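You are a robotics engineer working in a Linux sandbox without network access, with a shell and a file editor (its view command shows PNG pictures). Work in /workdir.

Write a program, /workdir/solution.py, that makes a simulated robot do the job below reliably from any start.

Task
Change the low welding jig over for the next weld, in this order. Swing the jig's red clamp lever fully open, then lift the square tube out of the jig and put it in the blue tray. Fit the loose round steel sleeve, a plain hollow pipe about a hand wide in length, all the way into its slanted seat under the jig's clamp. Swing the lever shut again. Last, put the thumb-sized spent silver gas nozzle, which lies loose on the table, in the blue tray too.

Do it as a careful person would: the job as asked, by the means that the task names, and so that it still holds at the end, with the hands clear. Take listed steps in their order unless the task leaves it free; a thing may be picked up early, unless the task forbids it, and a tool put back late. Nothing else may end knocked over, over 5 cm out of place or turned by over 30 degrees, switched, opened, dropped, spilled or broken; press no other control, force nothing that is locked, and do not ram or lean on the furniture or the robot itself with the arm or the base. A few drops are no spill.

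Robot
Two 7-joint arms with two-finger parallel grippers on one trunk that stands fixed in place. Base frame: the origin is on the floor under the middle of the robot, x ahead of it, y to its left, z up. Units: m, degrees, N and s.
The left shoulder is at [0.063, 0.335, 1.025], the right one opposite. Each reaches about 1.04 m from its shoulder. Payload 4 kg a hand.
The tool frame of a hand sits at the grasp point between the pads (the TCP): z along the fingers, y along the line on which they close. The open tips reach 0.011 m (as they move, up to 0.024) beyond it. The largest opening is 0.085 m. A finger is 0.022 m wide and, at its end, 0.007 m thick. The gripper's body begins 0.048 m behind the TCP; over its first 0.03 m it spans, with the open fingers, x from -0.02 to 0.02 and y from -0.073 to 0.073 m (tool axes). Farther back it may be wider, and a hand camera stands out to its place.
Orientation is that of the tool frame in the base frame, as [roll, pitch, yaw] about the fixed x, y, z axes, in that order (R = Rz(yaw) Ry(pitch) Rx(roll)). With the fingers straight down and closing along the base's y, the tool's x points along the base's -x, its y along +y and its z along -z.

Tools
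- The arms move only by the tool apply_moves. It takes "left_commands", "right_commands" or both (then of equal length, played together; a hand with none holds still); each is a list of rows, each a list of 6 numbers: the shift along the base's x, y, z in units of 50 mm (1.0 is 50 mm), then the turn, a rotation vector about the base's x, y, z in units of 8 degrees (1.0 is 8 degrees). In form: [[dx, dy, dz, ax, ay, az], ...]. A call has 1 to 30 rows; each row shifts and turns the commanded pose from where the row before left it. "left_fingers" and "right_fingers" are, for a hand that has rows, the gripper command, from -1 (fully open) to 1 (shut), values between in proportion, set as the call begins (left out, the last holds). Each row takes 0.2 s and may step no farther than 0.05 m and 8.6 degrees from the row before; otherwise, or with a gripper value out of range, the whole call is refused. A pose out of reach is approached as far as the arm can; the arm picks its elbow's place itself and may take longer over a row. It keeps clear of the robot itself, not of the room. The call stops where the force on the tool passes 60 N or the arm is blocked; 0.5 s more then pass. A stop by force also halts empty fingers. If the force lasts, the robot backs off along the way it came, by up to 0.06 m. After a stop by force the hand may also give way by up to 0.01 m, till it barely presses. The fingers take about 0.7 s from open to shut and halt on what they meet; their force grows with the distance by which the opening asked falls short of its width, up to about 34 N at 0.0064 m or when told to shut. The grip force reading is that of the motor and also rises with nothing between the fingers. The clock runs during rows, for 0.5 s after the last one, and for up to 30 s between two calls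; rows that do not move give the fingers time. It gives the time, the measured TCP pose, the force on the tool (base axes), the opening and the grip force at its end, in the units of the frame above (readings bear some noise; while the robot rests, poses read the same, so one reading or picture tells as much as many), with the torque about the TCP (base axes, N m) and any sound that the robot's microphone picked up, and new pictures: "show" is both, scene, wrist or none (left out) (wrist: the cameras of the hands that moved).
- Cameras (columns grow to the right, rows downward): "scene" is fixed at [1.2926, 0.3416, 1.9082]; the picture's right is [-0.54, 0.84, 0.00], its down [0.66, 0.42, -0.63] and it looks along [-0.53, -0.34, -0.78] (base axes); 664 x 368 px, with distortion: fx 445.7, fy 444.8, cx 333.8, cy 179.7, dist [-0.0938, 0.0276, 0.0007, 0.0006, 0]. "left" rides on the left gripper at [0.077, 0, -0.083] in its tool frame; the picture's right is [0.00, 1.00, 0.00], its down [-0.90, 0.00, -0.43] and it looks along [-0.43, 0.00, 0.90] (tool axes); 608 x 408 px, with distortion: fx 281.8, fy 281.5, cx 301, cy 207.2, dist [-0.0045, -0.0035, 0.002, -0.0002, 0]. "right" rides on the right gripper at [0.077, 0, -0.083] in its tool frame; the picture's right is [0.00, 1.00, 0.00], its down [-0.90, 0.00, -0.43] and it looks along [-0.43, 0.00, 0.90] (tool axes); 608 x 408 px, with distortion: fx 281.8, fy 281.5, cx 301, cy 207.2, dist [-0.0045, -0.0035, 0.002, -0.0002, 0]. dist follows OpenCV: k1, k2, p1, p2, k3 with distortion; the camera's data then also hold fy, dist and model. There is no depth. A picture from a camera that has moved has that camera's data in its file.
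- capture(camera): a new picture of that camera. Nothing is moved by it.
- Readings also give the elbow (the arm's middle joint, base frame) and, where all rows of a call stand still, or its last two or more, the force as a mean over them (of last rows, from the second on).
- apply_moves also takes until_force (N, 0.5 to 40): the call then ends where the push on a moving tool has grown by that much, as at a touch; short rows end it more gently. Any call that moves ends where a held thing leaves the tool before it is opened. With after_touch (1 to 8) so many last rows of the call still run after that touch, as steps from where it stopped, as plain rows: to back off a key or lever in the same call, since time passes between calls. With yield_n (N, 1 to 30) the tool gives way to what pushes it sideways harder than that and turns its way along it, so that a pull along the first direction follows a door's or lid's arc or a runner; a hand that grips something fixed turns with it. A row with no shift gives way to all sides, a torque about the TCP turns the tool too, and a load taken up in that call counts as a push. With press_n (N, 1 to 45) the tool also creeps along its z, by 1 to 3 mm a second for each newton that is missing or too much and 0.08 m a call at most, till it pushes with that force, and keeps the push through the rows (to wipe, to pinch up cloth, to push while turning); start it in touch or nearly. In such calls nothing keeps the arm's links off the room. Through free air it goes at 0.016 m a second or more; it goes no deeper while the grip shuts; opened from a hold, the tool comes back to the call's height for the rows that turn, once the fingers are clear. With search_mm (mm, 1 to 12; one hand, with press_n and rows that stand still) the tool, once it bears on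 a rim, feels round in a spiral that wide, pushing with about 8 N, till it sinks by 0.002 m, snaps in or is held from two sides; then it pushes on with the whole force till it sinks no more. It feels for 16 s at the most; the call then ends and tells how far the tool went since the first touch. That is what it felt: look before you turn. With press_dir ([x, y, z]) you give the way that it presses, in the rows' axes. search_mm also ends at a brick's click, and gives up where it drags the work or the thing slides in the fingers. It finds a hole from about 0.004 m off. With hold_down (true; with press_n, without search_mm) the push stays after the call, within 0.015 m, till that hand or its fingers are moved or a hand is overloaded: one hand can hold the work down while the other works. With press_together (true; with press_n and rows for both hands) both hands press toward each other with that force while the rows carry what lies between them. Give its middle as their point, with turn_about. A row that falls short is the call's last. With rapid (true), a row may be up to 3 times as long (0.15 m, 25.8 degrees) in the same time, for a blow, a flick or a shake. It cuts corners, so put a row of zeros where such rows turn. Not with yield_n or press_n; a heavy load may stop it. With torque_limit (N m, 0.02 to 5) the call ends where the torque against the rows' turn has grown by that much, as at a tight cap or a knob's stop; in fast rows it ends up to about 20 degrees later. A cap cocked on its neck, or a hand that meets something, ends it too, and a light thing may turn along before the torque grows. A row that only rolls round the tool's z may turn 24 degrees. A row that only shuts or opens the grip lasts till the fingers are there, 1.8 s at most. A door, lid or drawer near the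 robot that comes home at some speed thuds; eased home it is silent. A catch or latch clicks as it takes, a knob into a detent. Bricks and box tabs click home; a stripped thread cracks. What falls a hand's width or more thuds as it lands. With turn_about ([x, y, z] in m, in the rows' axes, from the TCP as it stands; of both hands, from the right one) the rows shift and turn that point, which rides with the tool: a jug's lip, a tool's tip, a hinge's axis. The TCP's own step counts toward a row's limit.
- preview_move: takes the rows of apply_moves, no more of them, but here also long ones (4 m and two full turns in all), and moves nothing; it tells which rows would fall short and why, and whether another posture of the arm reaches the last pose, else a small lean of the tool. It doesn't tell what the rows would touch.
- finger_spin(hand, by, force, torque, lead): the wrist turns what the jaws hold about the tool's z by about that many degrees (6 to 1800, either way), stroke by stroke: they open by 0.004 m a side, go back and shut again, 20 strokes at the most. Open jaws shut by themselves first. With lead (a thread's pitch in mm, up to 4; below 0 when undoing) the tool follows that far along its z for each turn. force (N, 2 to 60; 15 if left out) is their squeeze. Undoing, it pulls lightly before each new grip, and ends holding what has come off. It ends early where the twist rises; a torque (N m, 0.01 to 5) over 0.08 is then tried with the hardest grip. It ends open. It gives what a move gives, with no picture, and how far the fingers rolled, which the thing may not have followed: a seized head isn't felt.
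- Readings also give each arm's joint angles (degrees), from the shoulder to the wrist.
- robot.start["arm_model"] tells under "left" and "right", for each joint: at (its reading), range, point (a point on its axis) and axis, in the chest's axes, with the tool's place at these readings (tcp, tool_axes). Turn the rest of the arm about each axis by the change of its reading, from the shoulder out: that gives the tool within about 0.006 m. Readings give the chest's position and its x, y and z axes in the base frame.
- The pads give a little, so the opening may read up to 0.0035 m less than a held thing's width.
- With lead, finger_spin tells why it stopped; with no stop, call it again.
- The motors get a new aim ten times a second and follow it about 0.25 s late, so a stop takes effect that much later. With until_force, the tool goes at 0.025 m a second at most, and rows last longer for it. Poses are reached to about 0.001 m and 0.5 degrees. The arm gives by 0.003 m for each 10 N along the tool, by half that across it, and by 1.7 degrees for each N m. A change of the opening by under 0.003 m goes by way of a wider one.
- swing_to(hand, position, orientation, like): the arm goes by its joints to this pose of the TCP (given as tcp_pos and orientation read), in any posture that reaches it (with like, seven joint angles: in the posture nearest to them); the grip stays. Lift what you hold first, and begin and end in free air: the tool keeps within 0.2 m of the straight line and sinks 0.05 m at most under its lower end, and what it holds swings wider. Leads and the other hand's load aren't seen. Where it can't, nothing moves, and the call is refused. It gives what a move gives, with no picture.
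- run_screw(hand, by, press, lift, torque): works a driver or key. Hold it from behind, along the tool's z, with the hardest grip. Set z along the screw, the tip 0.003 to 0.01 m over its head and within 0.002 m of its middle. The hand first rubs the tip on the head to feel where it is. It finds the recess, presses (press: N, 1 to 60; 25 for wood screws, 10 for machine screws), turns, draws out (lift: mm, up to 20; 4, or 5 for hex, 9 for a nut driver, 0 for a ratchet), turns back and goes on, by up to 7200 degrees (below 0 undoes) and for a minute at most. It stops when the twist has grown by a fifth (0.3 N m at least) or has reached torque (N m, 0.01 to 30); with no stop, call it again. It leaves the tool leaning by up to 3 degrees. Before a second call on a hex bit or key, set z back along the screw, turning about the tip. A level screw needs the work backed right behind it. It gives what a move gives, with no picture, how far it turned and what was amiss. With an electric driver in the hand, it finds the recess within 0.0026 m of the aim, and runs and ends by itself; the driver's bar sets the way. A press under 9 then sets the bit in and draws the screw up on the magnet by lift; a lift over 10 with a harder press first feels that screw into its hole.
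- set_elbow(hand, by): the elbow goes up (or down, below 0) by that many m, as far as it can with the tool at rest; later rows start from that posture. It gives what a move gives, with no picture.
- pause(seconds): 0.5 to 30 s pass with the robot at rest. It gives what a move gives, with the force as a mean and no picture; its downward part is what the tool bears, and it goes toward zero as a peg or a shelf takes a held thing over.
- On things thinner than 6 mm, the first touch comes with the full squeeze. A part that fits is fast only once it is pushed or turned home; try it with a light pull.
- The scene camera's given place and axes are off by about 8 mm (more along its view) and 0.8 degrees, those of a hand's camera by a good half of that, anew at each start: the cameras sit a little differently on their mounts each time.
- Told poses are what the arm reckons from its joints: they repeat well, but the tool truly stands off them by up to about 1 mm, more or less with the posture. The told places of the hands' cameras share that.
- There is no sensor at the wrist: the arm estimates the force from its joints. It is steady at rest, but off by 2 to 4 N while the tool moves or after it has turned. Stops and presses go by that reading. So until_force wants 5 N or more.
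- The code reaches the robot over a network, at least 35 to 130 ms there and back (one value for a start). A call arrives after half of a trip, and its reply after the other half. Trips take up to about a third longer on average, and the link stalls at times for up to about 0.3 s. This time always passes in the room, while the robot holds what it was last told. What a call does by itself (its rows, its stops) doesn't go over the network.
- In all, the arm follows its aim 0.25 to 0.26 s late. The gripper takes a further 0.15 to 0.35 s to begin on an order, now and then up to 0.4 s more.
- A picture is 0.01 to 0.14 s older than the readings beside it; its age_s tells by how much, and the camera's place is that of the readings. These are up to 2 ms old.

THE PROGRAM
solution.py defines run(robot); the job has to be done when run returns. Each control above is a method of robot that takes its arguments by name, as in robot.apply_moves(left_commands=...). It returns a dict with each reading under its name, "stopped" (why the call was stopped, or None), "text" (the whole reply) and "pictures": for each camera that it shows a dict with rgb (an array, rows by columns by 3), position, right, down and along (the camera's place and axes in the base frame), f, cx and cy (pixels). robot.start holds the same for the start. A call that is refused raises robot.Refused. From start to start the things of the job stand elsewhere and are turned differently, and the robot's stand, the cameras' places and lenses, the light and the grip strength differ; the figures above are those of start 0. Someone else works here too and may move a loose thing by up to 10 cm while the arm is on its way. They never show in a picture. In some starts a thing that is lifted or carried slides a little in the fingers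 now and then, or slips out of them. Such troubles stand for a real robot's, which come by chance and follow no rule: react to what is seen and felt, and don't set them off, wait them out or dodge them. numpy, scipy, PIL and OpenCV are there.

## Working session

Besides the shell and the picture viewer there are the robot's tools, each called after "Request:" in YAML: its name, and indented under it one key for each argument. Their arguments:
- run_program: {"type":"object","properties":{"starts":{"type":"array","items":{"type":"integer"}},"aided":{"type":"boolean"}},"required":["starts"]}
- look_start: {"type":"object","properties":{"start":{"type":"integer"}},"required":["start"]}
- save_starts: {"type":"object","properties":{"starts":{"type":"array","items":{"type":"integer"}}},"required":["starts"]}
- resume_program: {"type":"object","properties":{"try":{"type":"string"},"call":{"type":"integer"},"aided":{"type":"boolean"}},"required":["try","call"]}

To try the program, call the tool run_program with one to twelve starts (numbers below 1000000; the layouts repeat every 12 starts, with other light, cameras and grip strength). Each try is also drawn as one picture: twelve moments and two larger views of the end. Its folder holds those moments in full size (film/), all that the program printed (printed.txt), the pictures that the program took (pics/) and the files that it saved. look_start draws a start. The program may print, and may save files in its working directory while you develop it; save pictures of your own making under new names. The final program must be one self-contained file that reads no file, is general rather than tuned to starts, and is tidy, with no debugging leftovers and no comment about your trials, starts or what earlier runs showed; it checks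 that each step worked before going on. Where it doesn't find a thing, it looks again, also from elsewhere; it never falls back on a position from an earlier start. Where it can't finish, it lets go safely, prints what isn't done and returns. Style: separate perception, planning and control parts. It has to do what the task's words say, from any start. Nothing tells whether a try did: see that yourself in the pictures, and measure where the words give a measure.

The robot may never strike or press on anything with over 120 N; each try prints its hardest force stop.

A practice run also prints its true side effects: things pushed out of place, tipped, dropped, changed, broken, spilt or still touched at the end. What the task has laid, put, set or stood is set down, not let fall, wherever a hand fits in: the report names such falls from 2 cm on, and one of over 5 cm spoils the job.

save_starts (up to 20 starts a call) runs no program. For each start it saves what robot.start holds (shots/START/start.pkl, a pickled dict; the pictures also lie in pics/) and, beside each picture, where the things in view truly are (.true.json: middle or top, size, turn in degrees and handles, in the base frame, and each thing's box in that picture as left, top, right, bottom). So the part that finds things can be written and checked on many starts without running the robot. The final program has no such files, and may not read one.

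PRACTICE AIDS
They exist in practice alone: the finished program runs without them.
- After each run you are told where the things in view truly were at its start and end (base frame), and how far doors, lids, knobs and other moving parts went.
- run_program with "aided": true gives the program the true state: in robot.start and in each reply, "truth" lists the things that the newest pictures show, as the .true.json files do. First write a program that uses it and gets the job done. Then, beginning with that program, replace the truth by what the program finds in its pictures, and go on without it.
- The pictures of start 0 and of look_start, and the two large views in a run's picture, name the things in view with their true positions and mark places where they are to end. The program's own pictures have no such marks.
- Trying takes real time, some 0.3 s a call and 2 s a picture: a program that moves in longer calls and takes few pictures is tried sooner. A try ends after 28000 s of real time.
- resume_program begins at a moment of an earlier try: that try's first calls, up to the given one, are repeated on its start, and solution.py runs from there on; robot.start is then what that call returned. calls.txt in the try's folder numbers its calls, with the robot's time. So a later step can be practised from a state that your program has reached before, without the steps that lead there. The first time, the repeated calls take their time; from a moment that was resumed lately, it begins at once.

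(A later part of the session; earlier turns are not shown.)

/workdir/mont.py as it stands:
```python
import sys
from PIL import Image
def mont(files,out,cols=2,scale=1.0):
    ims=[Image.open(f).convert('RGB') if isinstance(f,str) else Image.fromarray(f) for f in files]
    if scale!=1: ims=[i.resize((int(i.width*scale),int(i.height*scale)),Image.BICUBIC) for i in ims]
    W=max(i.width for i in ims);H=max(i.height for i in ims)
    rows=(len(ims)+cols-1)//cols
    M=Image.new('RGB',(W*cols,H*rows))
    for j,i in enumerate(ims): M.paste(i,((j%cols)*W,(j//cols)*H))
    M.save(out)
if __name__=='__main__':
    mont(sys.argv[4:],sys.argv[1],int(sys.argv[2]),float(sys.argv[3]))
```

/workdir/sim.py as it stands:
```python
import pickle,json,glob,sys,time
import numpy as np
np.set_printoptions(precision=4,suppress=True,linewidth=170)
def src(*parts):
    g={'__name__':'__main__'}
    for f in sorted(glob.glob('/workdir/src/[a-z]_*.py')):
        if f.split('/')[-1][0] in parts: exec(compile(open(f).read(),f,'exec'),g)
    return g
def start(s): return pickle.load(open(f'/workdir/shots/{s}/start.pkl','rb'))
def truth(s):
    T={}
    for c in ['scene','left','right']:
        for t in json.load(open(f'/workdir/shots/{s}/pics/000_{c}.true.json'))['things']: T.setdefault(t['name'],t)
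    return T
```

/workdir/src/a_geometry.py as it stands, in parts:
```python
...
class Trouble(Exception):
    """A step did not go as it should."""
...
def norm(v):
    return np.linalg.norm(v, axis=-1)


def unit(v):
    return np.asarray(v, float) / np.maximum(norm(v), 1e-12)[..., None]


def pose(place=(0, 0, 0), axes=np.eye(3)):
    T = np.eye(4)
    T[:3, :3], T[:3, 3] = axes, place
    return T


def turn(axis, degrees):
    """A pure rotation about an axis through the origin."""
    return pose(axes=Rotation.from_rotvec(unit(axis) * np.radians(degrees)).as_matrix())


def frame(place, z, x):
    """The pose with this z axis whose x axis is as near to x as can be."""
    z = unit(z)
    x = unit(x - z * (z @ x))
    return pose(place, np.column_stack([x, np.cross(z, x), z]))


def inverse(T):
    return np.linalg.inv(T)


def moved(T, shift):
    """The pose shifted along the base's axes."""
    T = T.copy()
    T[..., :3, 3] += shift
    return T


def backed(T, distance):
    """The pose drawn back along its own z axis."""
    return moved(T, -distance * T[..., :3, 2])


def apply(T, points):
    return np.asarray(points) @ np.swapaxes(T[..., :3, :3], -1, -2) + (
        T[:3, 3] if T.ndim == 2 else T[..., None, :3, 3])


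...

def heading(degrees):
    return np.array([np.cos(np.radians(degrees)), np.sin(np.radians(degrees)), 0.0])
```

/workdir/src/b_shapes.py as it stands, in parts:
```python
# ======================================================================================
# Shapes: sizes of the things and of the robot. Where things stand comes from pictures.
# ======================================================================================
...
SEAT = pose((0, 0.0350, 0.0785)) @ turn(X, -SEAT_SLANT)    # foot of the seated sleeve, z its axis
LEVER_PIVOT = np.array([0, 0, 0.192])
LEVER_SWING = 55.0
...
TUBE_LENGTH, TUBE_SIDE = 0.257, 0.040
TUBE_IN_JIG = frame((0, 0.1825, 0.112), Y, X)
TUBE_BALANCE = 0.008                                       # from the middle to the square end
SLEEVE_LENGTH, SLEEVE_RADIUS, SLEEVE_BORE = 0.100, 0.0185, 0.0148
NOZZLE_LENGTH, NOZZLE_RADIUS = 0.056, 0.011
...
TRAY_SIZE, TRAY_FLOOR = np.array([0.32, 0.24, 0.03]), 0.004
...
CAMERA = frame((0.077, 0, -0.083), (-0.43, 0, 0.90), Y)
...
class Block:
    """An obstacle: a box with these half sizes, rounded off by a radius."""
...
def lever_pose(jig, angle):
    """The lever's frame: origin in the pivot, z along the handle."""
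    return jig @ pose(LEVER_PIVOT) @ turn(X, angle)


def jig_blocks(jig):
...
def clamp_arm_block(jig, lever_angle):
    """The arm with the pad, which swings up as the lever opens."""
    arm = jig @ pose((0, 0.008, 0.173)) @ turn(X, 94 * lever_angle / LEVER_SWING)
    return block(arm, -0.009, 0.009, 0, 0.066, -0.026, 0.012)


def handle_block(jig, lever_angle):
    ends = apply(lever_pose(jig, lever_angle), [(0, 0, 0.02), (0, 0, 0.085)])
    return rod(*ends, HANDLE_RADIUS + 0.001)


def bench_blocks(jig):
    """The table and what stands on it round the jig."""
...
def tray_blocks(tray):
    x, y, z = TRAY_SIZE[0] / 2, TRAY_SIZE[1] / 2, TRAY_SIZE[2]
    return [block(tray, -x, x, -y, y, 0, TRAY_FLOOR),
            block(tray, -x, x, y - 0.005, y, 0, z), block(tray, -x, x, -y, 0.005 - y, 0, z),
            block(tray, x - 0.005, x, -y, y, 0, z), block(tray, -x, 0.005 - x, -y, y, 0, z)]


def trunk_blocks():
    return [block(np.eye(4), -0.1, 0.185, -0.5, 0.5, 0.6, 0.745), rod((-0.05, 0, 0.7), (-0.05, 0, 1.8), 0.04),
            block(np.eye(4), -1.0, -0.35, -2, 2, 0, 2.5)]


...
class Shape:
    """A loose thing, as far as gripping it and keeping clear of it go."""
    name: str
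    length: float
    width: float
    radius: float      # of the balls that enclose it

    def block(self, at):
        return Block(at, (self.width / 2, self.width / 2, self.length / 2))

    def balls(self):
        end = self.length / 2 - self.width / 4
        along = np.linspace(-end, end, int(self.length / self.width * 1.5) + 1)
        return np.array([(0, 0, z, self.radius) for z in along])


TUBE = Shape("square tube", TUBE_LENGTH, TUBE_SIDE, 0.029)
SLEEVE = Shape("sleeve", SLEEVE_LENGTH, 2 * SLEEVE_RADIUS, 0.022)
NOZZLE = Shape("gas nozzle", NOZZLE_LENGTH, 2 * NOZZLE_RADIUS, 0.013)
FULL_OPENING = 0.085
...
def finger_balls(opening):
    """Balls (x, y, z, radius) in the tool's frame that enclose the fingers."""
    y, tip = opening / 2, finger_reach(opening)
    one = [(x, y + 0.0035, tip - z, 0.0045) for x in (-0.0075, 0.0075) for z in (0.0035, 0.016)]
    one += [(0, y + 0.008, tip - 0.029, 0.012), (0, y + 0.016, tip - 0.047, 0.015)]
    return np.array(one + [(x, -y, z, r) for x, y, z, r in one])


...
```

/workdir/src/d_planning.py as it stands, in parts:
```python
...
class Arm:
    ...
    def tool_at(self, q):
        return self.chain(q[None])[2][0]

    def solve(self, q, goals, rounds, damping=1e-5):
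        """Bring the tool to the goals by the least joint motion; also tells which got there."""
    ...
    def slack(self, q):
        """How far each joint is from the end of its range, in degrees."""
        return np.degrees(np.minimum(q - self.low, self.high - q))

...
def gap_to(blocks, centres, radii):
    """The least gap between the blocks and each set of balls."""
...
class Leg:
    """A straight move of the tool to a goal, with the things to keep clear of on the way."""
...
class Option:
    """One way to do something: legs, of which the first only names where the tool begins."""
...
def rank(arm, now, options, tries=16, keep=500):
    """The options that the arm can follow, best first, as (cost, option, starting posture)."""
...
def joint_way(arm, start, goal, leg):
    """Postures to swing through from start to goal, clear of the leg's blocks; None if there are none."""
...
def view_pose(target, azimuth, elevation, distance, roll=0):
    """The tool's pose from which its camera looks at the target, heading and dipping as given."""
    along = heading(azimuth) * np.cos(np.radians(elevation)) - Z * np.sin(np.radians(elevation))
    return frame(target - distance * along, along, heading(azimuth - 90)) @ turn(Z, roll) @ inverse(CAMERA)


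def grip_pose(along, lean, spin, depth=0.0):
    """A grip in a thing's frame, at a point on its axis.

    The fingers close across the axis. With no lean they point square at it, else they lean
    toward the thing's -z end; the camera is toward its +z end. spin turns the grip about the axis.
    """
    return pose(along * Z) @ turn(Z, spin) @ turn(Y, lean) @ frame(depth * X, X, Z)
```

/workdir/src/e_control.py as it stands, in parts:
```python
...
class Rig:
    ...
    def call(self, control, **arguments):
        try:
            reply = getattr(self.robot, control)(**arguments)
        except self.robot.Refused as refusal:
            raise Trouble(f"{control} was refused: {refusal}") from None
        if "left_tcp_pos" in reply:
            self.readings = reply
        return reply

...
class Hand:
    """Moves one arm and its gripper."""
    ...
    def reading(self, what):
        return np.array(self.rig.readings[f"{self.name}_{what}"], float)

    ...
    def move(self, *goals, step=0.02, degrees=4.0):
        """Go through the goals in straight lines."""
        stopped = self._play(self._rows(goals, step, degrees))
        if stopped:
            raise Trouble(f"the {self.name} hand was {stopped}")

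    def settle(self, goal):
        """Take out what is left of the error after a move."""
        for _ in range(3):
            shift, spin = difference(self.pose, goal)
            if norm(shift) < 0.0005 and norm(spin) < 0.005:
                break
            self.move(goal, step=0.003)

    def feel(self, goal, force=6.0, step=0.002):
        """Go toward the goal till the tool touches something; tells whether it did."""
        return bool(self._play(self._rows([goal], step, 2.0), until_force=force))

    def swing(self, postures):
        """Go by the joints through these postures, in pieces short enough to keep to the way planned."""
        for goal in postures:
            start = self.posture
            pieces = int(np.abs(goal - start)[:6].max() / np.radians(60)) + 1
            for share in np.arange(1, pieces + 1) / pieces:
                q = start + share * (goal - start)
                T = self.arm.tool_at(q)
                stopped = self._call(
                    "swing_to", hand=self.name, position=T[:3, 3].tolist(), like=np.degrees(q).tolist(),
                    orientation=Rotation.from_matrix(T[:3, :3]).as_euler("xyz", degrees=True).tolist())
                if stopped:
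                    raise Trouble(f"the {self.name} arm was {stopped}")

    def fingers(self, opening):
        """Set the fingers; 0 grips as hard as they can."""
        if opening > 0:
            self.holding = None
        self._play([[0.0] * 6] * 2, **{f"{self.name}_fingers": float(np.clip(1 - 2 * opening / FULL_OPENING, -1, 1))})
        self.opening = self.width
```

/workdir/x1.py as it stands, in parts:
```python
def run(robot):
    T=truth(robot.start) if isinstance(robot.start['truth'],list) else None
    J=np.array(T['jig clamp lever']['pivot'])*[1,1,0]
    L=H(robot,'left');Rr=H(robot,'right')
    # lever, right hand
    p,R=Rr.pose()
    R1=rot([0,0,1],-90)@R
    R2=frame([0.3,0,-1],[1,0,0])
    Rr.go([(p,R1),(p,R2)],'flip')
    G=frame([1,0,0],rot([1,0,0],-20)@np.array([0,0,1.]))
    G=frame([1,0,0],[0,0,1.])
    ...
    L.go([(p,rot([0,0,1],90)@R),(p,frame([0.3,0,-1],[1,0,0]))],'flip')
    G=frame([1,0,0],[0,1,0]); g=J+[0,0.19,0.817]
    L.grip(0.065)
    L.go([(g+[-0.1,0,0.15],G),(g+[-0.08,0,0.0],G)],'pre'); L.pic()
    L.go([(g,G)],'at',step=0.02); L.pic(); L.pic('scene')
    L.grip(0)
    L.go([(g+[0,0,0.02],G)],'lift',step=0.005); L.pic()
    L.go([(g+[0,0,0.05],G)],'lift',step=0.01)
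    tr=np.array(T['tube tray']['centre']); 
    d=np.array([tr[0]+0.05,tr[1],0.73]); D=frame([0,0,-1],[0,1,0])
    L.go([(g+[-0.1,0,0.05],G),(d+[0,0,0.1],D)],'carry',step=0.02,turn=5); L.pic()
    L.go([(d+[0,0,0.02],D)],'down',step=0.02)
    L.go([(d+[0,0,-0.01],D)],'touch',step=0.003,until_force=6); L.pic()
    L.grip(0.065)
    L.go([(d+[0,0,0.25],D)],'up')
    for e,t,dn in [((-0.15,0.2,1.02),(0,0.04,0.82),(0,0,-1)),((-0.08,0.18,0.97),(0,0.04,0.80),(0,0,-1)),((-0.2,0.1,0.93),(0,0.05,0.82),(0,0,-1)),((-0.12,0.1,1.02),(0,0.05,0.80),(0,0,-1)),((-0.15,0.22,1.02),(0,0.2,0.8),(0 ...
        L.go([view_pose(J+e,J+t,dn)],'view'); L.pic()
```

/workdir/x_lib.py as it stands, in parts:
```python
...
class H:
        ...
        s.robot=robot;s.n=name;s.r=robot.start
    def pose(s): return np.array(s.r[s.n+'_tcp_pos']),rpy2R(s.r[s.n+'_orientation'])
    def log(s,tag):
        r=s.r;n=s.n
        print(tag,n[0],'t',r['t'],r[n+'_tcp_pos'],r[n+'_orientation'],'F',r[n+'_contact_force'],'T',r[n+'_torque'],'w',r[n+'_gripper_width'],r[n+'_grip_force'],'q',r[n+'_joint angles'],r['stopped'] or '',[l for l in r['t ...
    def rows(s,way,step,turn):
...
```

```bash
cd /workdir/src; python3 - <<'EOF'
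s=open('b_shapes.py').read()
s=s.replace('''    radius: float      # of the balls that enclose it

    def block(self, at):
        return Block(at, (self.width / 2, self.width / 2, self.length / 2))
''','''    radius: float      # of the balls that enclose it
    square: bool = False

    def block(self, at):
        rounding = 0 if self.square else 0.4 * self.width
        return Block(at, np.array([self.width, self.width, self.length]) / 2 - rounding, rounding)
''').replace('TUBE_SIDE, 0.029)','TUBE_SIDE, 0.029, square=True)')
open('b_shapes.py','w').write(s)
EOF
cat >> d_planning.py <<'EOF'


def view_options(target, wish, blocks, opening):
    """Ways to look at the target from about the (azimuth, elevation, distance, roll) wished for."""
    azimuth, elevation, distance, roll = wish
    options = []
    for swing, dip, back in product((0, -15, 15, -35, 35, -60, 60), (0, -12, 12, -25, 25), (0, 0.06, 0.14)):
        T = view_pose(target, azimuth + swing, elevation + dip, distance + back, roll)
        sight = target + np.linspace(0.35, 1, 20)[:, None] * ((T @ CAMERA)[:3, 3] - target)
        if gap_to(blocks, sight[None], 0.0)[0] > 0.02:
            options.append(Option([Leg(T, opening, blocks)], abs(swing) / 25 + abs(dip) / 20 + back * 10))
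    return options


LEVER_OPENING, LEVER_GRIP = 0.05, 0.019
LEVER_OVERTRAVEL = 1.0


def lever_options(jig, start, end, blocks):
    """Ways to take the handle from the front and swing it from one angle to the other."""
    angles = np.linspace(start, end + np.copysign(LEVER_OVERTRAVEL, end - LEVER_SWING / 2), 9)
    before, after = ([handle_block(jig, a), clamp_arm_block(jig, a)] for a in (start, end))
    options = []
    for lean, camera_below, side in product((0, -15, 15, 30), (0, 180), (0, 180)):
        grip = grip_pose(0.066, lean, side, -0.004) @ turn(Z, camera_below)
        arc = [lever_pose(jig, a) @ grip for a in angles]
        legs = [Leg(backed(arc[0], 0.08), LEVER_OPENING, blocks + before), Leg(arc[0], LEVER_OPENING, blocks + before)]
        legs += [Leg(T, LEVER_GRIP, blocks) for T in arc[1:]]
        legs += [Leg(backed(arc[-1], 0.08), LEVER_OPENING, blocks + after)]
        options.append(Option(legs, abs(lean) / 30 + camera_below / 180))
    return options


def tube_grips():
    """Grips (pose, cost) on the tube's point of balance, with the finger tips short of its far side."""
    for lean, spin, flip in product((0, -20, 20), (0, 90, 180, 270), (0, 180)):
        grip = grip_pose(0, lean, spin, -0.007 - abs(lean) / 8000)
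        yield pose(TUBE_BALANCE * Z) @ turn(X, flip) @ grip, abs(lean) / 20


def round_grips(at, along, leans, depth):
    """Grips (pose, cost) on a round thing that stands or lies at this pose."""
    upright = abs(at[2, 2]) > 0.5
    for flip in (0, 180):
        end = at @ turn(X, flip)
        if upright and end[2, 2] < 0:
            continue
        from_above = np.degrees(np.arctan2(-end[2, 1], -end[2, 0]))
        spins = [(s, 0) for s in range(0, 360, 15)] if upright else [
            (from_above + s, abs(s) / 10) for s in (0, -10, 10, -20, 20, -30, 30)]
        for (spin, cost), (lean, lean_cost) in product(spins, leans):
            grip = turn(X, flip) @ grip_pose(along, lean, spin)
            if not upright:
                grip = backed(grip, depth(at @ grip))
            yield grip, cost + lean_cost


def off_table(table, opening):
    """A function that tells how far to draw a grip back so that the finger tips stay off the table."""
    def depth(T):
        balls = finger_balls(opening)
        lowest = (apply(T, balls[:, :3])[:, 2] - balls[:, 3]).min()
        return max(0.0, (table + 0.0015 - lowest) / max(-T[2, 2], 0.3))
    return depth


def pick_legs(shape, at, grip, opening, blocks, lift):
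    """Come up to the thing, close on it and lift it."""
    T, with_thing = at @ grip, blocks + [shape.block(at)]
    return [Leg(backed(T, APPROACH), opening, with_thing), Leg(T, opening, with_thing),
            Leg(moved(T, lift * Z), shape.width, blocks)]


APPROACH = 0.09


def tray_legs(shape, place, held, height, blocks):
    """Carry the thing over the tray, lower it to its place and leave."""
    T, load = place @ inverse(held), (shape, held)
    return [Leg(moved(T, height * Z), shape.width, blocks, load), Leg(moved(T, 0.012 * Z), shape.width, blocks),
            Leg(moved(backed(T, 0.03), 0.07 * Z), shape.width + 0.02, blocks)]


def seat_legs(seat, held, front, blocks):
    """Carry the sleeve to the front of the jig and over its seat, set it in and leave."""
    T = seat @ pose(SLEEVE_LENGTH / 2 * Z) @ inverse(held)
    over, load = moved(T, 0.055 * seat[:3, 2]), (SLEEVE, held)
    return [Leg(moved(over, front), SLEEVE.width, blocks, load), Leg(over, SLEEVE.width, blocks, load),
            Leg(T, SLEEVE.width, blocks), Leg(backed(T, 0.08), SEAT_OPENING, blocks)]


SEAT_OPENING = 0.052
EOF
cat > f_job.py <<'EOF'


# ======================================================================================
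# The job
# ======================================================================================

class Job:
    def __init__(self, robot):
        self.rig = Rig(robot)
        self.left, self.right = Hand(self.rig, "left"), Hand(self.rig, "right")
        self.jig = self.tray = None
        self.lever = 0.0
        self.at = {}
        self.truth = {t['name']: t for t in robot.start['truth']}

    def log(self, hand, tag):
        r=self.rig.readings;n=hand.name
        print(tag,n[0],'t',r['t'],r[n+'_tcp_pos'],r[n+'_orientation'],'F',r[n+'_contact_force'],'T',r[n+'_torque'],'w',r[n+'_gripper_width'],'q',np.round(r[n+'_joint angles']).astype(int).tolist(),(r['stopped'] or '')[:90],[l[:100] for l in r['text'].split('\n') if not l.startswith(('left','right','chest','t:','stopped'))] or '')

    def picture(self, name, tag):
        r = self.rig.call('capture', camera=name)
        for t in r['truth']:
            old=self.truth.get(t['name'])
            if old and t['name'] in ('round sleeve','spent gas nozzle','square tube','tube tray') and norm(np.subtract(old['centre'],t['centre']))>0.003: print('   truth',t['name'],t['centre'],t['yaw'],t['tilt'])
            self.truth[t['name']] = t
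        hand = getattr(self, name, None)
        self.shots.append(dict(tag=tag, camera=name, pic=r['pictures'][name], truth=r['truth'], tool=hand and hand.pose, width=hand and hand.width))
        import pickle
        pickle.dump(self.shots, open('shots.pkl','wb'))

    def true_pose(self, shape):
        t = self.truth[{TUBE:'square tube',SLEEVE:'round sleeve',NOZZLE:'spent gas nozzle'}[shape]]
        if shape is TUBE: return frame(t['centre'], -heading(t['yaw']), Z)
        if t['tilt']<30: return pose(t['centre'])
        return frame(t['centre'], heading(t['yaw']+90), Z)

    def other(self, hand):
        return self.right if hand is self.left else self.left

    def blocks(self, hand, without=()):
        other = self.other(hand)
        blocks = trunk_blocks() + other.arm.blocks(other.posture)
        if self.jig is None:
            return blocks + [block(np.eye(4), 0.48, 2, -2, 2, 0, 1.4), block(np.eye(4), 0, 2, -2, 2, 0, 0.95)]
        blocks += jig_blocks(self.jig) + bench_blocks(self.jig)
        if "lever" not in without:
            blocks += [handle_block(self.jig, self.lever), clamp_arm_block(self.jig, self.lever)]
        if self.tray is not None:
            blocks += tray_blocks(self.tray)
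        return blocks + [shape.block(at) for shape, at in self.at.items() if shape not in without]

    def begin(self, hand, options):
        """Take the hand to the beginning of the best of the options, and return that option."""
        ranked = rank(hand.arm, hand.posture, options)
        for cost, option, q in ranked[:6]:
            first = option.legs[0]
            way = joint_way(hand.arm, hand.posture, q, Leg(first.goal, max(first.opening, hand.opening), first.blocks, first.load))
            if way:
                print('plan', len(options), len(ranked), round(cost,2), round(option.cost,2), len(way), np.round(np.degrees(q)))
                if not hand.holding and abs(hand.opening - first.opening) > 0.003:
                    hand.fingers(first.opening)
                hand.swing(way)
                self.log(hand,'begun')
                return option
        raise Trouble(f"the {hand.name} hand found no clear way")

    def look(self, hand, target, wish, tag):
        self.begin(hand, view_options(target, wish, self.blocks(hand), FULL_OPENING))
        self.picture(hand.name, tag)

    def park(self, hand):
        side = 1 if hand is self.left else -1
        blocks = self.blocks(hand)
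        options = [Option([Leg(view_pose(np.array([x, y * side, z]), -side * a, e, 0), FULL_OPENING, blocks)], abs(y-0.42)*5+abs(e-60)/20+abs(a-35)/20+abs(z-1.32)*5)
                   for x, y, z, a, e in product((0.28, 0.33), (0.36,0.42,0.5), (1.25, 1.32), (20,35,50), (60, 70, 80))]
        self.begin(hand, options)

    def survey(self):
        self.shots=[]
        for hand in (self.left, self.right):
            hand.move(moved(hand.pose, [min(0, 0.33 - hand.pose[0, 3]), 0, 0]))
        for hand in (self.right, self.left):
            self.park(hand)
        for c in ('left','right','scene'): self.picture(c,'lookout')
        self.jig = pose(np.array(self.truth['jig clamp lever']['pivot']) - LEVER_PIVOT)
        t = self.truth['tube tray']
        self.tray = pose(np.array(t['centre']) - 0.015 * Z) @ turn(Z, t['yaw'])
        self.at = {TUBE: self.jig @ TUBE_IN_JIG, SLEEVE: self.true_pose(SLEEVE)}
        middle = apply(self.jig, (0, 0.12, 0.1))
        for wish in ((0, 70, 0.36, 0), (-10, 30, 0.33, 0), (-60, 45, 0.33, 0), (-15, 55, 0.36, 90)):
            self.look(self.left, middle, wish, 'jig')
        self.park(self.left)
        for wish in ((10, 70, 0.36, 0), (5, 30, 0.33, 0)):
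            self.look(self.right, middle, wish, 'jig')

    def swing_lever(self, end):
        hand = self.right
        legs = self.begin(hand, lever_options(self.jig, self.lever, end, self.blocks(hand, ["lever"]))).legs
        self.picture(hand.name,'lever before')
        hand.move(legs[1].goal); hand.settle(legs[1].goal)
        hand.fingers(0); self.log(hand,'grip')
        hand.move(*[leg.goal for leg in legs[2:-1]]); self.log(hand,'swung')
        self.lever = end
        hand.fingers(LEVER_OPENING); self.log(hand,'open')
        hand.move(legs[-1].goal)
        self.picture(hand.name,'lever after')
        self.park(hand)

    def pick(self, hand, shape, legs):
        self.picture(hand.name,'before '+shape.name)
        if norm(self.true_pose(shape)[:3,3]-self.at[shape][:3,3])>0.003: raise Trouble('moved')
        hand.move(legs[1].goal); hand.settle(legs[1].goal); self.log(hand,'at')
        self.picture(hand.name,'at '+shape.name)
        if norm(self.true_pose(shape)[:3,3]-self.at[shape][:3,3])>0.003:
            hand.move(legs[0].goal)
            raise Trouble('moved late')
        hand.fingers(0); self.log(hand,'grip')
        hand.holding = shape
        del self.at[shape]
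        hand.move(legs[2].goal, step=0.008); self.log(hand,'lifted')
        self.picture(hand.name,'lifted '+shape.name)

    def to_tray(self, hand, shape, options):
        option = self.begin(hand, options); legs = option.legs
        self.pick(hand, shape, legs)
        hand.move(*[leg.goal for leg in legs[3:-2]]); self.log(hand,'carried')
        self.picture(hand.name,'carried '+shape.name)
        hand.move(legs[-2].goal, step=0.012)
        hand.feel(moved(legs[-2].goal, -0.02 * Z), 5); self.log(hand,'down'); print(hand.pose[:3,3]-legs[-2].goal[:3,3]+0.012*Z)
        hand.fingers(shape.width + 0.02)
        hand.move(legs[-1].goal)
        self.at[shape] = option.note
        self.picture(hand.name,'placed '+shape.name)

    def remove_tube(self):
        hand, at = self.left, self.at[TUBE]
        self.look(hand, self.tray[:3,3]*[1,0,1], (-30, 80, 0.5, 0), 'side')
        blocks = self.blocks(hand, [TUBE])
        options = []
        for (grip, cost), aside, flip, back in product(tube_grips(), (-0.05, 0.05), (0, 180), (0.0, 0.1)):
            held = inverse(grip)
            legs = pick_legs(TUBE, at, grip, 0.066, blocks, 0.045)
            legs.append(Leg(moved(legs[-1].goal, -back * self.jig[:3, 0]), TUBE.width, blocks, (TUBE, held)))
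            place = self.tray @ frame((0, aside, TRAY_FLOOR + TUBE_SIDE / 2), heading(flip), Z)
            place = min((place @ turn(Z, s) for s in (0, 90, 180, 270)), key=lambda P: (P @ grip)[2, 2])
            if place[:3,2]@at[:3,2]>0:
                options.append(Option(legs + tray_legs(TUBE, place, held, 0.08, blocks), cost, place))
        self.to_tray(hand, TUBE, options)
        self.look(hand, self.tray[:3,3], (-20, 80, 0.42, 0), 'tray')

    def fit_sleeve(self):
        hand = self.left
        seat = self.jig @ SEAT
        self.look(hand, seat[:3,3], (-35, 45, 0.22, 0), 'seat')
        for wish in ((-50, 75, 0.33, 0), (-70, 45, 0.3, 0)):
            self.look(hand, self.true_pose(SLEEVE)[:3,3], wish, 'sleeve')
        at = self.at[SLEEVE] = self.true_pose(SLEEVE)
        blocks = self.blocks(hand, [SLEEVE])
        options = []
        for (grip, cost), spin, back in product(round_grips(at, 0.026, ((30, 0), (45, 0.5), (15, 0.7), (0, 1.5)), off_table(self.jig[2, 3], 0.04)), (0, -15, 15), (0, 0.07)):
            held = inverse(grip)
            legs = pick_legs(SLEEVE, at, grip, 0.07, blocks, 0.05)
            legs.append(Leg(moved(legs[-1].goal, -back * unit(legs[-1].goal[:3, 2] * [1, 1, 0])), SLEEVE.width, blocks, (SLEEVE, held)))
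            if held[0, 2] < 0:
                held = held @ turn(X, 180)
            held = frame(held[:3, 3], held[:3, 2], Z)
            options.append(Option(legs + seat_legs(seat @ turn(Z, spin), held, -0.12 * self.jig[:3, 0], blocks), cost + abs(spin) / 30 + back))
        legs = self.begin(hand, options).legs
        self.pick(hand, SLEEVE, legs)
        hand.move(legs[3].goal, legs[4].goal); self.log(hand,'front')
        self.picture(hand.name, 'front')
        up = -seat[:3, 1] * 0.004; a = seat[:3, 2]
        hand.move(moved(legs[5].goal, up)); self.log(hand,'over')
        self.picture(hand.name, 'over')
        T = legs[6].goal
        rel=lambda: print('   rel',np.round((hand.pose[:3,3]-T[:3,3])@seat[:3,:3]*1000,1), 'F',np.round(hand.reading('contact_force')@seat[:3,:3],1),'T',np.round(hand.reading('torque')@seat[:3,:3],2))
        hand.move(moved(T, up + 0.016 * a), step=0.01); hand.settle(moved(T, up + 0.016 * a)); rel()
        print(hand.feel(moved(T, up - 0.006 * a))); self.log(hand,'floor'); rel()
        self.picture(hand.name, 'floor')
        print(hand.feel(moved(hand.pose, 0.0007*a+seat[:3,1]*0.01), step=0.001)); self.log(hand,'ledge'); rel()
        self.picture(hand.name, 'ledge')
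        hand.fingers(SEAT_OPENING); rel()
        self.picture(hand.name, 'released')
        hand.move(backed(hand.pose, 0.08), step=0.01)
        self.at[SLEEVE] = seat @ pose(0.05 * Z)
        self.picture(hand.name, 'seated')
        self.look(hand, seat[:3,3]+0.04*a, (-10, 25, 0.24, 0), 'seated side')
        self.park(hand)

    def remove_nozzle(self):
        hand = self.left
        for wish in ((-10, 80, 0.33, 0), (-40, 55, 0.3, 0)):
            self.look(hand, self.true_pose(NOZZLE)[:3,3], wish, 'nozzle')
        at = self.at[NOZZLE] = self.true_pose(NOZZLE)
        blocks = self.blocks(hand, [NOZZLE])
        aside = -np.sign(apply(inverse(self.tray), self.at[TUBE][:3, 3])[1]) * 0.045
        options = []
        for (grip, cost), along, swing in product(round_grips(at, 0, ((0, 0), (-15, 0.1), (-30, 0.4), (15, 0.3), (30, 0.7), (-40, 1.0)), off_table(self.jig[2, 3], 0.02)), (0, -0.07, 0.07), (0, -45, 45)):
            held = inverse(grip)
            place = pose(apply(self.tray, (along, aside, TRAY_FLOOR + NOZZLE_RADIUS))) @ turn(Z, swing) @ pose(axes=at[:3, :3])
            options.append(Option(pick_legs(NOZZLE, at, grip, 0.045, blocks, 0.06) + tray_legs(NOZZLE, place, held, 0.06, blocks), cost + abs(along) * 3 + abs(swing) / 150, place))
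        self.to_tray(hand, NOZZLE, options)
        self.look(hand, self.tray[:3,3], (-20, 80, 0.42, 0), 'tray')


def run(robot):
    job = Job(robot)
    for step in (job.survey, lambda: job.swing_lever(LEVER_SWING), job.remove_tube, job.fit_sleeve, lambda: job.swing_lever(0), job.remove_nozzle):
        for attempt in range(3):
            try:
                step()
                break
            except Trouble as trouble:
                print('TROUBLE', trouble)
                for h in (job.left, job.right): job.log(h,'trouble')
                for c in ('left','scene'): job.picture(c,'trouble')
                if job.left.holding: return
                job.left.move(moved(job.left.pose,0.06*Z))
                job.left.fingers(0.085)
                if step==job.remove_tube: job.at[TUBE]=job.true_pose(TUBE)
                if step==job.fit_sleeve: job.at[SLEEVE]=job.true_pose(SLEEVE)
        else: return
EOF
cat > /workdir/fake.py <<'EOF'
# kinematic stand-in for the robot: checks that plans exist
from sim import *
from scipy.spatial.transform import Rotation
import pickle as pk
g=src(*'abdef')
class Fake:
    class Refused(Exception): pass
    def __init__(s,n):
        s.start=start(n); s.start['truth']=list(truth(n).values()); s.r=dict(s.start); s.r['text']=''
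        s.arm={h:g['Arm'](s.start,h) for h in('left','right')}
    def set(s,h,q):
        T=s.arm[h].tool_at(q); s.r=dict(s.r)
        s.r[h+'_joint angles']=np.degrees(q).tolist(); s.r[h+'_tcp_pos']=np.round(T[:3,3],4).tolist(); s.r[h+'_orientation']=np.round(Rotation.from_matrix(T[:3,:3]).as_euler('xyz',degrees=True),2).tolist()
        return s.r
    def swing_to(s,hand,position,orientation,like): return s.set(hand,np.radians(like))
    def capture(s,camera): return dict(truth=s.start['truth'],pictures={camera:None})
    def apply_moves(s,**k):
        for h in('left','right'):
            if h+'_commands' in k:
                q=np.radians(s.r[h+'_joint angles'])[None]; T=s.arm[h].tool_at(q[0])
                for r in k[h+'_commands']:
                    T=g['stepped'](T,np.array(r[:3])*0.05,np.radians(r[3:])*8); q,ok=s.arm[h].solve(q,T[None],3)
                    if not ok[0] or s.arm[h].slack(q).min()<0: print('FAKE: fell short')
                s.set(h,q[0])
                if h+'_fingers' in k: s.r[h+'_gripper_width']=max(0.03,(1-k[h+'_fingers'])/2*0.085)
        return s.r
g['Job'].log=lambda *a:None
import builtins
for n in map(int,sys.argv[1:]):
    t=time.time(); print('=====',n); g['run'](Fake(n)); print('time',time.time()-t)
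EOF
cd /workdir; python3 fake.py 0 1 2>&1 | grep -v -e '   rel' -e False | cut -c1-200
```

```text
/workdir/src/f_job.py:98: UserWarning: Gimbal lock detected. Setting third angle to zero since it is not possible to uniquely determine all angles.
  legs = self.begin(hand, lever_options(self.jig, self.lever, end, self.blocks(hand, ["lever"]))).legs
/workdir/src/e_control.py:19: UserWarning: Gimbal lock detected. Setting third angle to zero since it is not possible to uniquely determine all angles.
  reply = getattr(self.robot, control)(**arguments)
===== 0
plan 108 500 0.44 0.0 1 [ 27. -37.  52. 111. -21.  64.  66.]
plan 108 500 0.36 0.0 1 [-17. -16.  40. 111. -46.  84.  97.]
plan 104 500 0.57 0.0 1 [ 47.  57.  39.  39. -10.  49. -31.]
plan 96 500 0.48 0.0 1 [ 37.  64.  -1. 100. -30. -71.   9.]
plan 101 500 0.55 0.0 2 [-23.  77. -61.  58. -17.  31.  90.]
plan 105 500 0.18 0.0 1 [  2.  55. -33.  46.   0.  49.  99.]
plan 108 500 0.36 0.0 1 [-52. -11.  14. 110. -51.  93. 104.]
plan 103 447 0.31 0.0 2 [ 29.  42.  14.  64.  -1.  29. -11.]
plan 95 500 0.42 0.0 1 [ 33.  62.   0. 107. -28. -76.   5.]
plan 16 79 0.31 0.0 1 [ 21.  59.   5.  93. -21. -62.   5.]
plan 108 500 0.7 0.0 2 [-53. -11.  14. 110. -52.  93. 104.]
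plan 105 500 0.42 0.0 1 [ 35.   3.  -2. 107.   7.  35. -10.]
plan 96 93 1.29 0.0 1 [ 52.  85.  36.  72. -54. -49. -94.]
[ 0.     0.    -0.008]
plan 105 500 0.35 0.0 1 [  5.   4. -21. 123.  15.  19. -19.]
plan 95 500 0.32 0.0 1 [ 32.  70.  17.  70.  25. -34. -33.]
plan 101 500 0.24 0.0 1 [70. 40. 14. 79. -4. 22. -9.]
plan 102 500 0.35 0.0 1 [ 33.  55. -16. 114.  26. -54.   7.]
plan 576 376 0.72 0.0 1 [ 51.  56.  -8.  98.   1. -33.   7.]
plan 92 500 0.36 0.0 1 [ 36.  79.  -7.  71. -30. -67.  20.]
plan 108 500 0.69 0.0 1 [-52. -11.  14. 110. -51.  93. 104.]
plan 16 86 0.8 0.0 2 [ 15.  62.   5.  95. -14. -67. -54.]
plan 108 500 0.65 0.0 2 [-53. -11.  14. 110. -52.  93. 104.]
plan 105 500 0.43 0.0 1 [26. 46. 12. 70. -6. 29. -6.]
plan 105 500 0.4 0.0 2 [-31.  66. -49.  97.  30. -12.  29.]
plan 756 420 1.04 0.4 2 [13. 59. -6. 64.  7. 28. -2.]
[ 0.      0.0001 -0.008 ]
plan 105 500 0.18 0.0 1 [ 30.   3.   5. 123.   9.  18. -12.]
time 12.316396236419678
===== 1
plan 108 500 0.34 0.0 1 [-66. -10.   3. 110. -53.  96. 106.]
plan 108 500 0.32 0.0 1 [-58. -10.   9. 110. -52.  94. 105.]
plan 104 500 0.67 0.0 1 [ 79.  34.  62.  99. -17.  23. -20.]
plan 96 500 1.1 0.6 1 [ 76.  63.  17. 120. -72. -72.  -6.]
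plan 101 500 0.67 0.0 2 [-55.  75. -73. 103. -11.  15.  95.]
plan 105 500 0.29 0.0 1 [-31.  35. -57.  99.   3.  27.  99.]
plan 108 500 0.38 0.0 1 [-52. -11.  15. 110. -51.  93. 104.]
plan 103 500 0.67 0.0 2 [ 76.  34.  53.  93. -18.  23. -15.]
plan 95 384 0.48 0.0 1 [ 70.  62.   8. 119. -61. -80.  -3.]
plan 16 61 0.39 0.0 1 [ 53.  54.  15. 119. -45. -76.  -3.]
plan 108 500 0.78 0.0 2 [  7. -24.  51. 111. -37.  74.  85.]
plan 104 500 0.52 0.0 1 [-13. -39. -46. 121. -31.  53.   7.]
plan 96 96 2.32 1.0 1 [  4.  61.  -9.  34. -12.  82.  84.]
[ 0.      0.0001 -0.008 ]
plan 105 500 1.46 0.6 1 [-50. -26. -21. 133. -31.  59.  64.]
plan 95 500 0.51 0.0 1 [ -1.  63. -31. 117.   9. -60.  29.]
plan 98 500 0.37 0.0 1 [ 80.  27.  24. 105. -16.  10.   2.]
plan 100 500 1.04 0.6 1 [  9.  55. -21. 120.  64. -52.   2.]
plan 576 345 1.02 0.07 1 [ 51.  51.  -7. 122.   2. -52.   6.]
plan 92 500 0.25 0.0 1 [ 49.  73.   2. 115. -39. -96.  -7.]
plan 108 500 0.79 0.0 2 [-52. -11.  15. 110. -51.  93. 104.]
plan 16 72 0.89 0.0 2 [ 39.  58.   4. 124. -36. -89. -59.]
plan 108 500 0.71 0.0 2 [  7. -24.  51. 111. -37.  74.  85.]
plan 105 500 0.39 0.0 1 [ 26.  22.  13. 117. -16.   6.  10.]
plan 105 500 0.91 0.0 2 [-64.  71. -63. 131.   4. -21.  76.]
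plan 756 66 3.89 1.91 2 [-16.  43. -26. 111.  -8.   3.  24.]
[ 0.     0.    -0.008]
plan 105 500 1.48 0.6 1 [-22. -23.  -6. 133. -21.  52.  46.]
time 10.620689392089844
```

```bash
cd /workdir; python3 - <<'EOF'
s=open('src/a_geometry.py').read()
s=s.replace('''def heading(''','''def roll_pitch_yaw(T):
    """In degrees; holds also where the pitch is a right angle."""
    yaw = np.degrees(np.arctan2(T[1, 0], T[0, 0]))
    rest = turn(Z, -yaw) @ T
    roll, pitch = np.degrees([np.arctan2(-rest[1, 2], rest[1, 1]), np.arctan2(-rest[2, 0], rest[0, 0])])
    return [float(roll), float(pitch), float(yaw)]


def heading(''')
open('src/a_geometry.py','w').write(s)
s=open('src/e_control.py').read()
s=s.replace('''orientation=Rotation.from_matrix(T[:3, :3]).as_euler("xyz", degrees=True).tolist())''','orientation=roll_pitch_yaw(T))')
open('src/e_control.py','w').write(s)
EOF
cat src/[a-z]_*.py > solution.py; python3 fake.py 2 3 4 5 6 7 8 9 10 11 2>&1 | grep -e TROUBLE -e FAKE -e time -e Error
```

```text
time 10.644827127456665
time 9.582871198654175
time 8.571067810058594
time 7.74507474899292
time 9.363762140274048
time 9.91521954536438
time 9.834165573120117
FAKE: fell short
FAKE: fell short
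FAKE: fell short
time 15.195735692977905
time 10.544259786605835
time 10.702396631240845
```

Request:
run_program:
  starts: [0]
  aided: true

```text
start 0: the program ran to its end; ended at 283 s after 158 calls; force stops 0; side effects: none; picture: runs/004_start0/film.png
truly, at the start (base frame, m): jig clamp lever middle [0.936, -0.172, 0.947], turned to -0.0 degrees (shut 0.0, open 55.0); square tube middle [0.936, 0.01, 0.817], turned -90.0 degrees; tube tray middle [0.56, 0.12, 0.72], turned -90.0 degrees; round sleeve middle [0.504, -0.376, 0.755], turned 29.0 degrees; sleeve seat top [0.936, -0.139, 0.786], turned -90.0 degrees; spent gas nozzle middle [0.858, 0.085, 0.715], turned -109.0 degrees
truly, at the end (base frame, m): jig clamp lever middle [0.936, -0.172, 0.947], turned to 0.0 degrees (shut 0.0, open 55.0); square tube middle [0.511, 0.12, 0.729], turned -90.0 degrees; tube tray middle [0.56, 0.12, 0.72], turned -90.0 degrees; round sleeve middle [0.937, -0.105, 0.823], turned 90.0 degrees; sleeve seat top [0.936, -0.139, 0.786], turned -90.0 degrees; spent gas nozzle middle [0.604, 0.12, 0.719], turned -109.0 degrees; wire offcut middle [0.772, 0.082, 0.707], turned -90.0 degrees; nut middle [0.714, -0.068, 0.709], turned -80.0 degrees
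truly, parts that move: jig clamp lever turns from 0 (shut) to 55 (open) degrees: -0 at the start, -0 to 55 on the way, 0 at the end; jig clamp arm turns from -1 (shut) to 97 (open) degrees: 0 at the start, 0 to 95 on the way, -0 at the end; torch trigger turns from 0 (shut) to 8 (open) degrees: -0 at the start, -0 to -0 on the way, -0 at the end; side clamp lever turns from 0 (shut) to 110 (open) degrees: -0 at the start, -0 to -0 on the way, -0 at the end
316, -0.2252, 0.9354] [-90.0, -35.1, -90.0] F [0.0, 0.9, 0.0] T [-0.28, -0.06, 0.15] w 0.0187 q [13, 67, 4, 77, -14, -54, -51]  
swung r t 221.4 [0.9316, -0.1715, 0.9633] [-154.4, -90.0, -25.6] F [-4.7, -1.2, 1.5] T [0.18, -0.24, -0.27] w 0.0187 q [30, 67, 27, 76, -24, -45, -9]  
open r t 223.5 [0.9316, -0.1716, 0.9632] [-22.9, -89.9, -157.1] F [-0.5, 0.3, -0.5] T [-0.39, -0.08, -0.31] w 0.0504 q [30, 67, 27, 76, -24, -45, -9]  
plan 108 500 0.65 0.0 2 [-53. -11.  14. 110. -52.  93. 104.]
begun r t 237.7 [0.35, -0.4062, 1.2096] [-179.9, -55.5, 34.7] F [0.9, 1.6, -0.7] T [-0.33, 0.04, -0.31] w 0.0851 q [-52, -11, 14, 110, -52, 93, 104]  
plan 105 500 0.43 0.0 1 [26. 46. 12. 70. -6. 29. -6.]
begun l t 245.1 [0.7878, 0.0976, 0.9278] [180.0, -35.5, -10.2] F [-2.1, -0.3, -0.6] T [0.0, -0.22, 0.01] w 0.0848 q [26, 46, 12, 70, -6, 29, -6]  
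plan 105 500 0.4 0.0 2 [-31.  66. -49.  97.  29. -12.  31.]
begun l t 250.4 [0.7524, 0.1739, 0.8525] [-179.8, -60.3, -40.2] F [-0.5, -0.9, 0.4] T [0.14, -0.07, -0.02] w 0.0848 q [-30, 66, -49, 97, 30, -12, 30]  
plan 756 420 1.04 0.4 2 [13. 59. -6. 64.  7. 28. -2.]
begun l t 258.4 [0.8052, 0.1031, 0.8108] [179.8, -29.9, -18.9] F [-2.0, 0.1, -0.5] T [0.04, -0.39, 0.04] w 0.0448 q [13, 59, -7, 64, 8, 28, -2]  
at l t 263.3 [0.8489, 0.0879, 0.7336] [179.4, -30.1, -18.7] F [-0.8, 0.9, -1.0] T [-0.22, -0.21, -0.06] w 0.0448 q [14, 72, -7, 49, 7, 30, -1]  
grip l t 265.1 [0.8488, 0.0879, 0.7333] [179.4, -30.1, -18.7] F [-1.3, 0.1, -0.4] T [-0.15, -0.24, 0.02] w 0.0203 q [14, 72, -7, 49, 7, 30, -1]  
lifted l t 267.3 [0.8476, 0.0885, 0.7932] [-179.7, -30.1, -19.2] F [-1.2, -0.4, -2.0] T [0.13, -0.41, 0.02] w 0.0203 q [14, 66, -6, 49, 8, 35, -1]  
   truth spent gas nozzle [0.857, 0.085, 0.775] -109.0 90
carried l t 270.8 [0.5953, 0.1236, 0.7991] [-179.8, -29.7, -19.1] F [-2.2, -0.8, -1.2] T [0.15, -0.48, 0.07] w 0.0203 q [24, 40, 3, 112, 7, -1, -10]  
   truth spent gas nozzle [0.605, 0.12, 0.781] -109.0 90
down l t 275.4 [0.5955, 0.1233, 0.7376] [179.9, -30.1, -18.9] F [1.1, -0.6, -1.2] T [0.01, 0.21, 0.1] w 0.0203 q [24, 49, 4, 112, 6, -11, -10] stopped in row 10 (left hand): the force on the tool changed by as much as was asked; the  
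[ 0.00042398 -0.0001171  -0.00057926]
   truth spent gas nozzle [0.604, 0.12, 0.719] -109.0 90
plan 105 500 0.18 0.0 1 [ 30.   3.   5. 123.   9.  18. -12.]
begun l t 282.8 [0.4777, 0.1494, 1.0067] [180.0, -35.4, -20.0] F [2.3, 1.3, -1.4] T [-0.15, 0.2, -0.19] w 0.0851 q [31, 3, 6, 123, 8, 19, -12]
```

```bash
cd /workdir; grep -v -e '^plan' -e '^begun' runs/004_start0/printed.txt | head -42 | cut -c1-170; cat > shots.py <<'EOF'
import pickle,sys,cv2,numpy as np
from mont import mont
def show(run,sel=None,cols=5,scale=0.55,out='viz/m.png'):
    S=pickle.load(open(f'{run}/shots.pkl','rb')); ims=[]
    for i,s in enumerate(S):
        if sel and not any(s['tag'].startswith(k) or k==str(i) for k in sel): continue
        im=s['pic']['rgb'].copy(); cv2.putText(im,f"{i} {s['tag']}",(4,24),0,0.8,(255,255,0),2); ims.append(im)
    mont(ims,out,cols,scale)
if __name__=='__main__': show(sys.argv[1],sys.argv[4:],int(sys.argv[2]),float(sys.argv[3]))
EOF
python3 shots.py runs/004_start0 6 0.5
```

```text
grip r t 65.7 [0.932, -0.1716, 0.9635] [92.5, -90.0, 87.5] F [-1.2, 1.2, -1.0] T [-0.24, -0.12, -0.34] w 0.0187 q [19, 65, 7, 75, -21, -50, 7]  
swung r t 69.6 [0.932, -0.2256, 0.9355] [-89.8, -34.9, -89.9] F [1.0, 4.0, 1.5] T [-0.82, 0.08, -0.4] w 0.0187 q [3, 68, -14, 77, -9, -57, -37]  
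open r t 72.0 [0.932, -0.2257, 0.9354] [-89.9, -34.9, -89.8] F [-0.8, 0.5, -2.1] T [-0.21, -0.35, -0.21] w 0.0504 q [3, 68, -14, 77, -9, -57, -37]  
at l t 107.1 [0.929, 0.0193, 0.817] [90.2, -0.1, 90.0] F [1.4, 1.3, 2.0] T [0.21, 0.13, 0.02] w 0.0664 q [41, 90, 34, 49, -59, -40, -80]  
grip l t 110.2 [0.9285, 0.0192, 0.8157] [90.3, 0.0, 90.0] F [1.9, 0.5, 0.6] T [0.16, 0.29, 0.07] w 0.04 q [41, 90, 34, 49, -59, -40, -80]  
lifted l t 112.0 [0.9296, 0.0186, 0.8629] [89.9, -0.1, 90.0] F [0.6, 2.8, -3.4] T [0.19, 0.17, -0.16] w 0.04 q [42, 85, 34, 54, -56, -39, -80]  
   truth square tube [0.937, 0.01, 0.865] -90.0 1
carried l t 118.5 [0.5089, 0.1296, 0.818] [179.6, 0.0, 90.0] F [1.6, 1.5, -5.4] T [-0.14, 0.1, 0.33] w 0.04 q [47, 44, 37, 97, -32, 51, -86]  
   truth square tube [0.509, 0.123, 0.811] -90.0 89
down l t 122.8 [0.5104, 0.1266, 0.7358] [-179.9, 0.0, 90.0] F [-0.6, 0.1, -4.2] T [0.09, -0.13, 0.02] w 0.04 q [44, 52, 32, 98, -38, 42, -83] stopped in row 9 (left hand)
[ 0.0004 -0.0014 -0.0002]
   truth square tube [0.511, 0.12, 0.729] -90.0 90
at l t 157.2 [0.5037, -0.3753, 0.7816] [179.7, -60.0, -60.0] F [0.8, 2.5, 0.2] T [0.0, 0.07, -0.43] w 0.0704 q [52, 67, -8, 78, 2, -25, 7]  
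grip l t 159.1 [0.5028, -0.3756, 0.7815] [179.8, -60.0, -60.1] F [1.9, 3.3, 0.5] T [0.06, 0.11, -0.47] w 0.0364 q [52, 67, -8, 78, 1, -25, 7]  
lifted l t 161.2 [0.5051, -0.376, 0.8312] [-179.2, -60.0, -60.5] F [0.1, 3.0, -0.2] T [0.15, 0.11, -0.48] w 0.0364 q [53, 61, -7, 80, 0, -21, 8]  
   truth round sleeve [0.505, -0.377, 0.804] 29.0 1
front l t 167.1 [0.816, -0.0516, 0.8835] [120.1, -40.9, 48.5] F [-0.3, 2.5, -1.6] T [0.21, 0.03, -0.35] w 0.0364 q [23, 60, -12, 81, -23, -32, -18]  
   truth round sleeve [0.816, -0.071, 0.864] 89.0 41
over l t 169.2 [0.9364, -0.0554, 0.8853] [120.0, -40.9, 48.4] F [0.9, 4.0, -0.9] T [0.06, 0.29, -0.58] w 0.0364 q [24, 72, -3, 48, -31, -9, -14]  
   truth round sleeve [0.937, -0.074, 0.866] 89.0 41
   rel [ 0.  -4.  16.4] F [1.6 2.7 1.4] T [ 0.15  0.51 -0.24]
True
floor l t 176.3 [0.9373, -0.0896, 0.8447] [120.2, -40.9, 48.6] F [-2.1, 1.3, -1.6] T [-0.04, -0.16, 0.18] w 0.0364 q [30, 78, 7, 41, -40, -7, -14] stopped in row 12 (left
   rel [ 1.3 -4.   1.3] F [-2.1  2.  -0.4] T [-0.04 -0.24  0.03]
   truth round sleeve [0.938, -0.109, 0.825] 89.0 41
True
ledge l t 179.4 [0.9362, -0.0858, 0.842] [119.7, -40.5, 48.9] F [0.8, -0.5, 1.1] T [0.17, 0.21, -0.16] w 0.0364 q [28, 78, 2, 42, -36, -9, -14] stopped in row 11 (left ha
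   rel [0.2 0.7 1.7] F [ 0.8 -1.1  0.5] T [0.17 0.26 0.02]
   truth round sleeve [0.936, -0.105, 0.823] 89.0 41
   rel [0.2 0.5 1.8] F [ 1.  -1.   1.4] T [0.2  0.33 0.06]
grip r t 217.6 [0.9316, -0.2252, 0.9354] [-90.0, -35.1, -90.0] F [0.0, 0.9, 0.0] T [-0.28, -0.06, 0.15] w 0.0187 q [13, 67, 4, 77, -14, -54, -51]  
swung r t 221.4 [0.9316, -0.1715, 0.9633] [-154.4, -90.0, -25.6] F [-4.7, -1.2, 1.5] T [0.18, -0.24, -0.27] w 0.0187 q [30, 67, 27, 76, -24, -45, -9]  
open r t 223.5 [0.9316, -0.1716, 0.9632] [-22.9, -89.9, -157.1] F [-0.5, 0.3, -0.5] T [-0.39, -0.08, -0.31] w 0.0504 q [30, 67, 27, 76, -24, -45, -9]  
at l t 263.3 [0.8489, 0.0879, 0.7336] [179.4, -30.1, -18.7] F [-0.8, 0.9, -1.0] T [-0.22, -0.21, -0.06] w 0.0448 q [14, 72, -7, 49, 7, 30, -1]  
grip l t 265.1 [0.8488, 0.0879, 0.7333] [179.4, -30.1, -18.7] F [-1.3, 0.1, -0.4] T [-0.15, -0.24, 0.02] w 0.0203 q [14, 72, -7, 49, 7, 30, -1]  
lifted l t 267.3 [0.8476, 0.0885, 0.7932] [-179.7, -30.1, -19.2] F [-1.2, -0.4, -2.0] T [0.13, -0.41, 0.02] w 0.0203 q [14, 66, -6, 49, 8, 35, -1]  
   truth spent gas nozzle [0.857, 0.085, 0.775] -109.0 90
carried l t 270.8 [0.5953, 0.1236, 0.7991] [-179.8, -29.7, -19.1] F [-2.2, -0.8, -1.2] T [0.15, -0.48, 0.07] w 0.0203 q [24, 40, 3, 112, 7, -1, -10]  
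   truth spent gas nozzle [0.605, 0.12, 0.781] -109.0 90
down l t 275.4 [0.5955, 0.1233, 0.7376] [179.9, -30.1, -18.9] F [1.1, -0.6, -1.2] T [0.01, 0.21, 0.1] w 0.0203 q [24, 49, 4, 112, 6, -11, -10] stopped in row 10 (left han
[ 0.00042398 -0.0001171  -0.00057926]
   truth spent gas nozzle [0.604, 0.12, 0.719] -109.0 90
```

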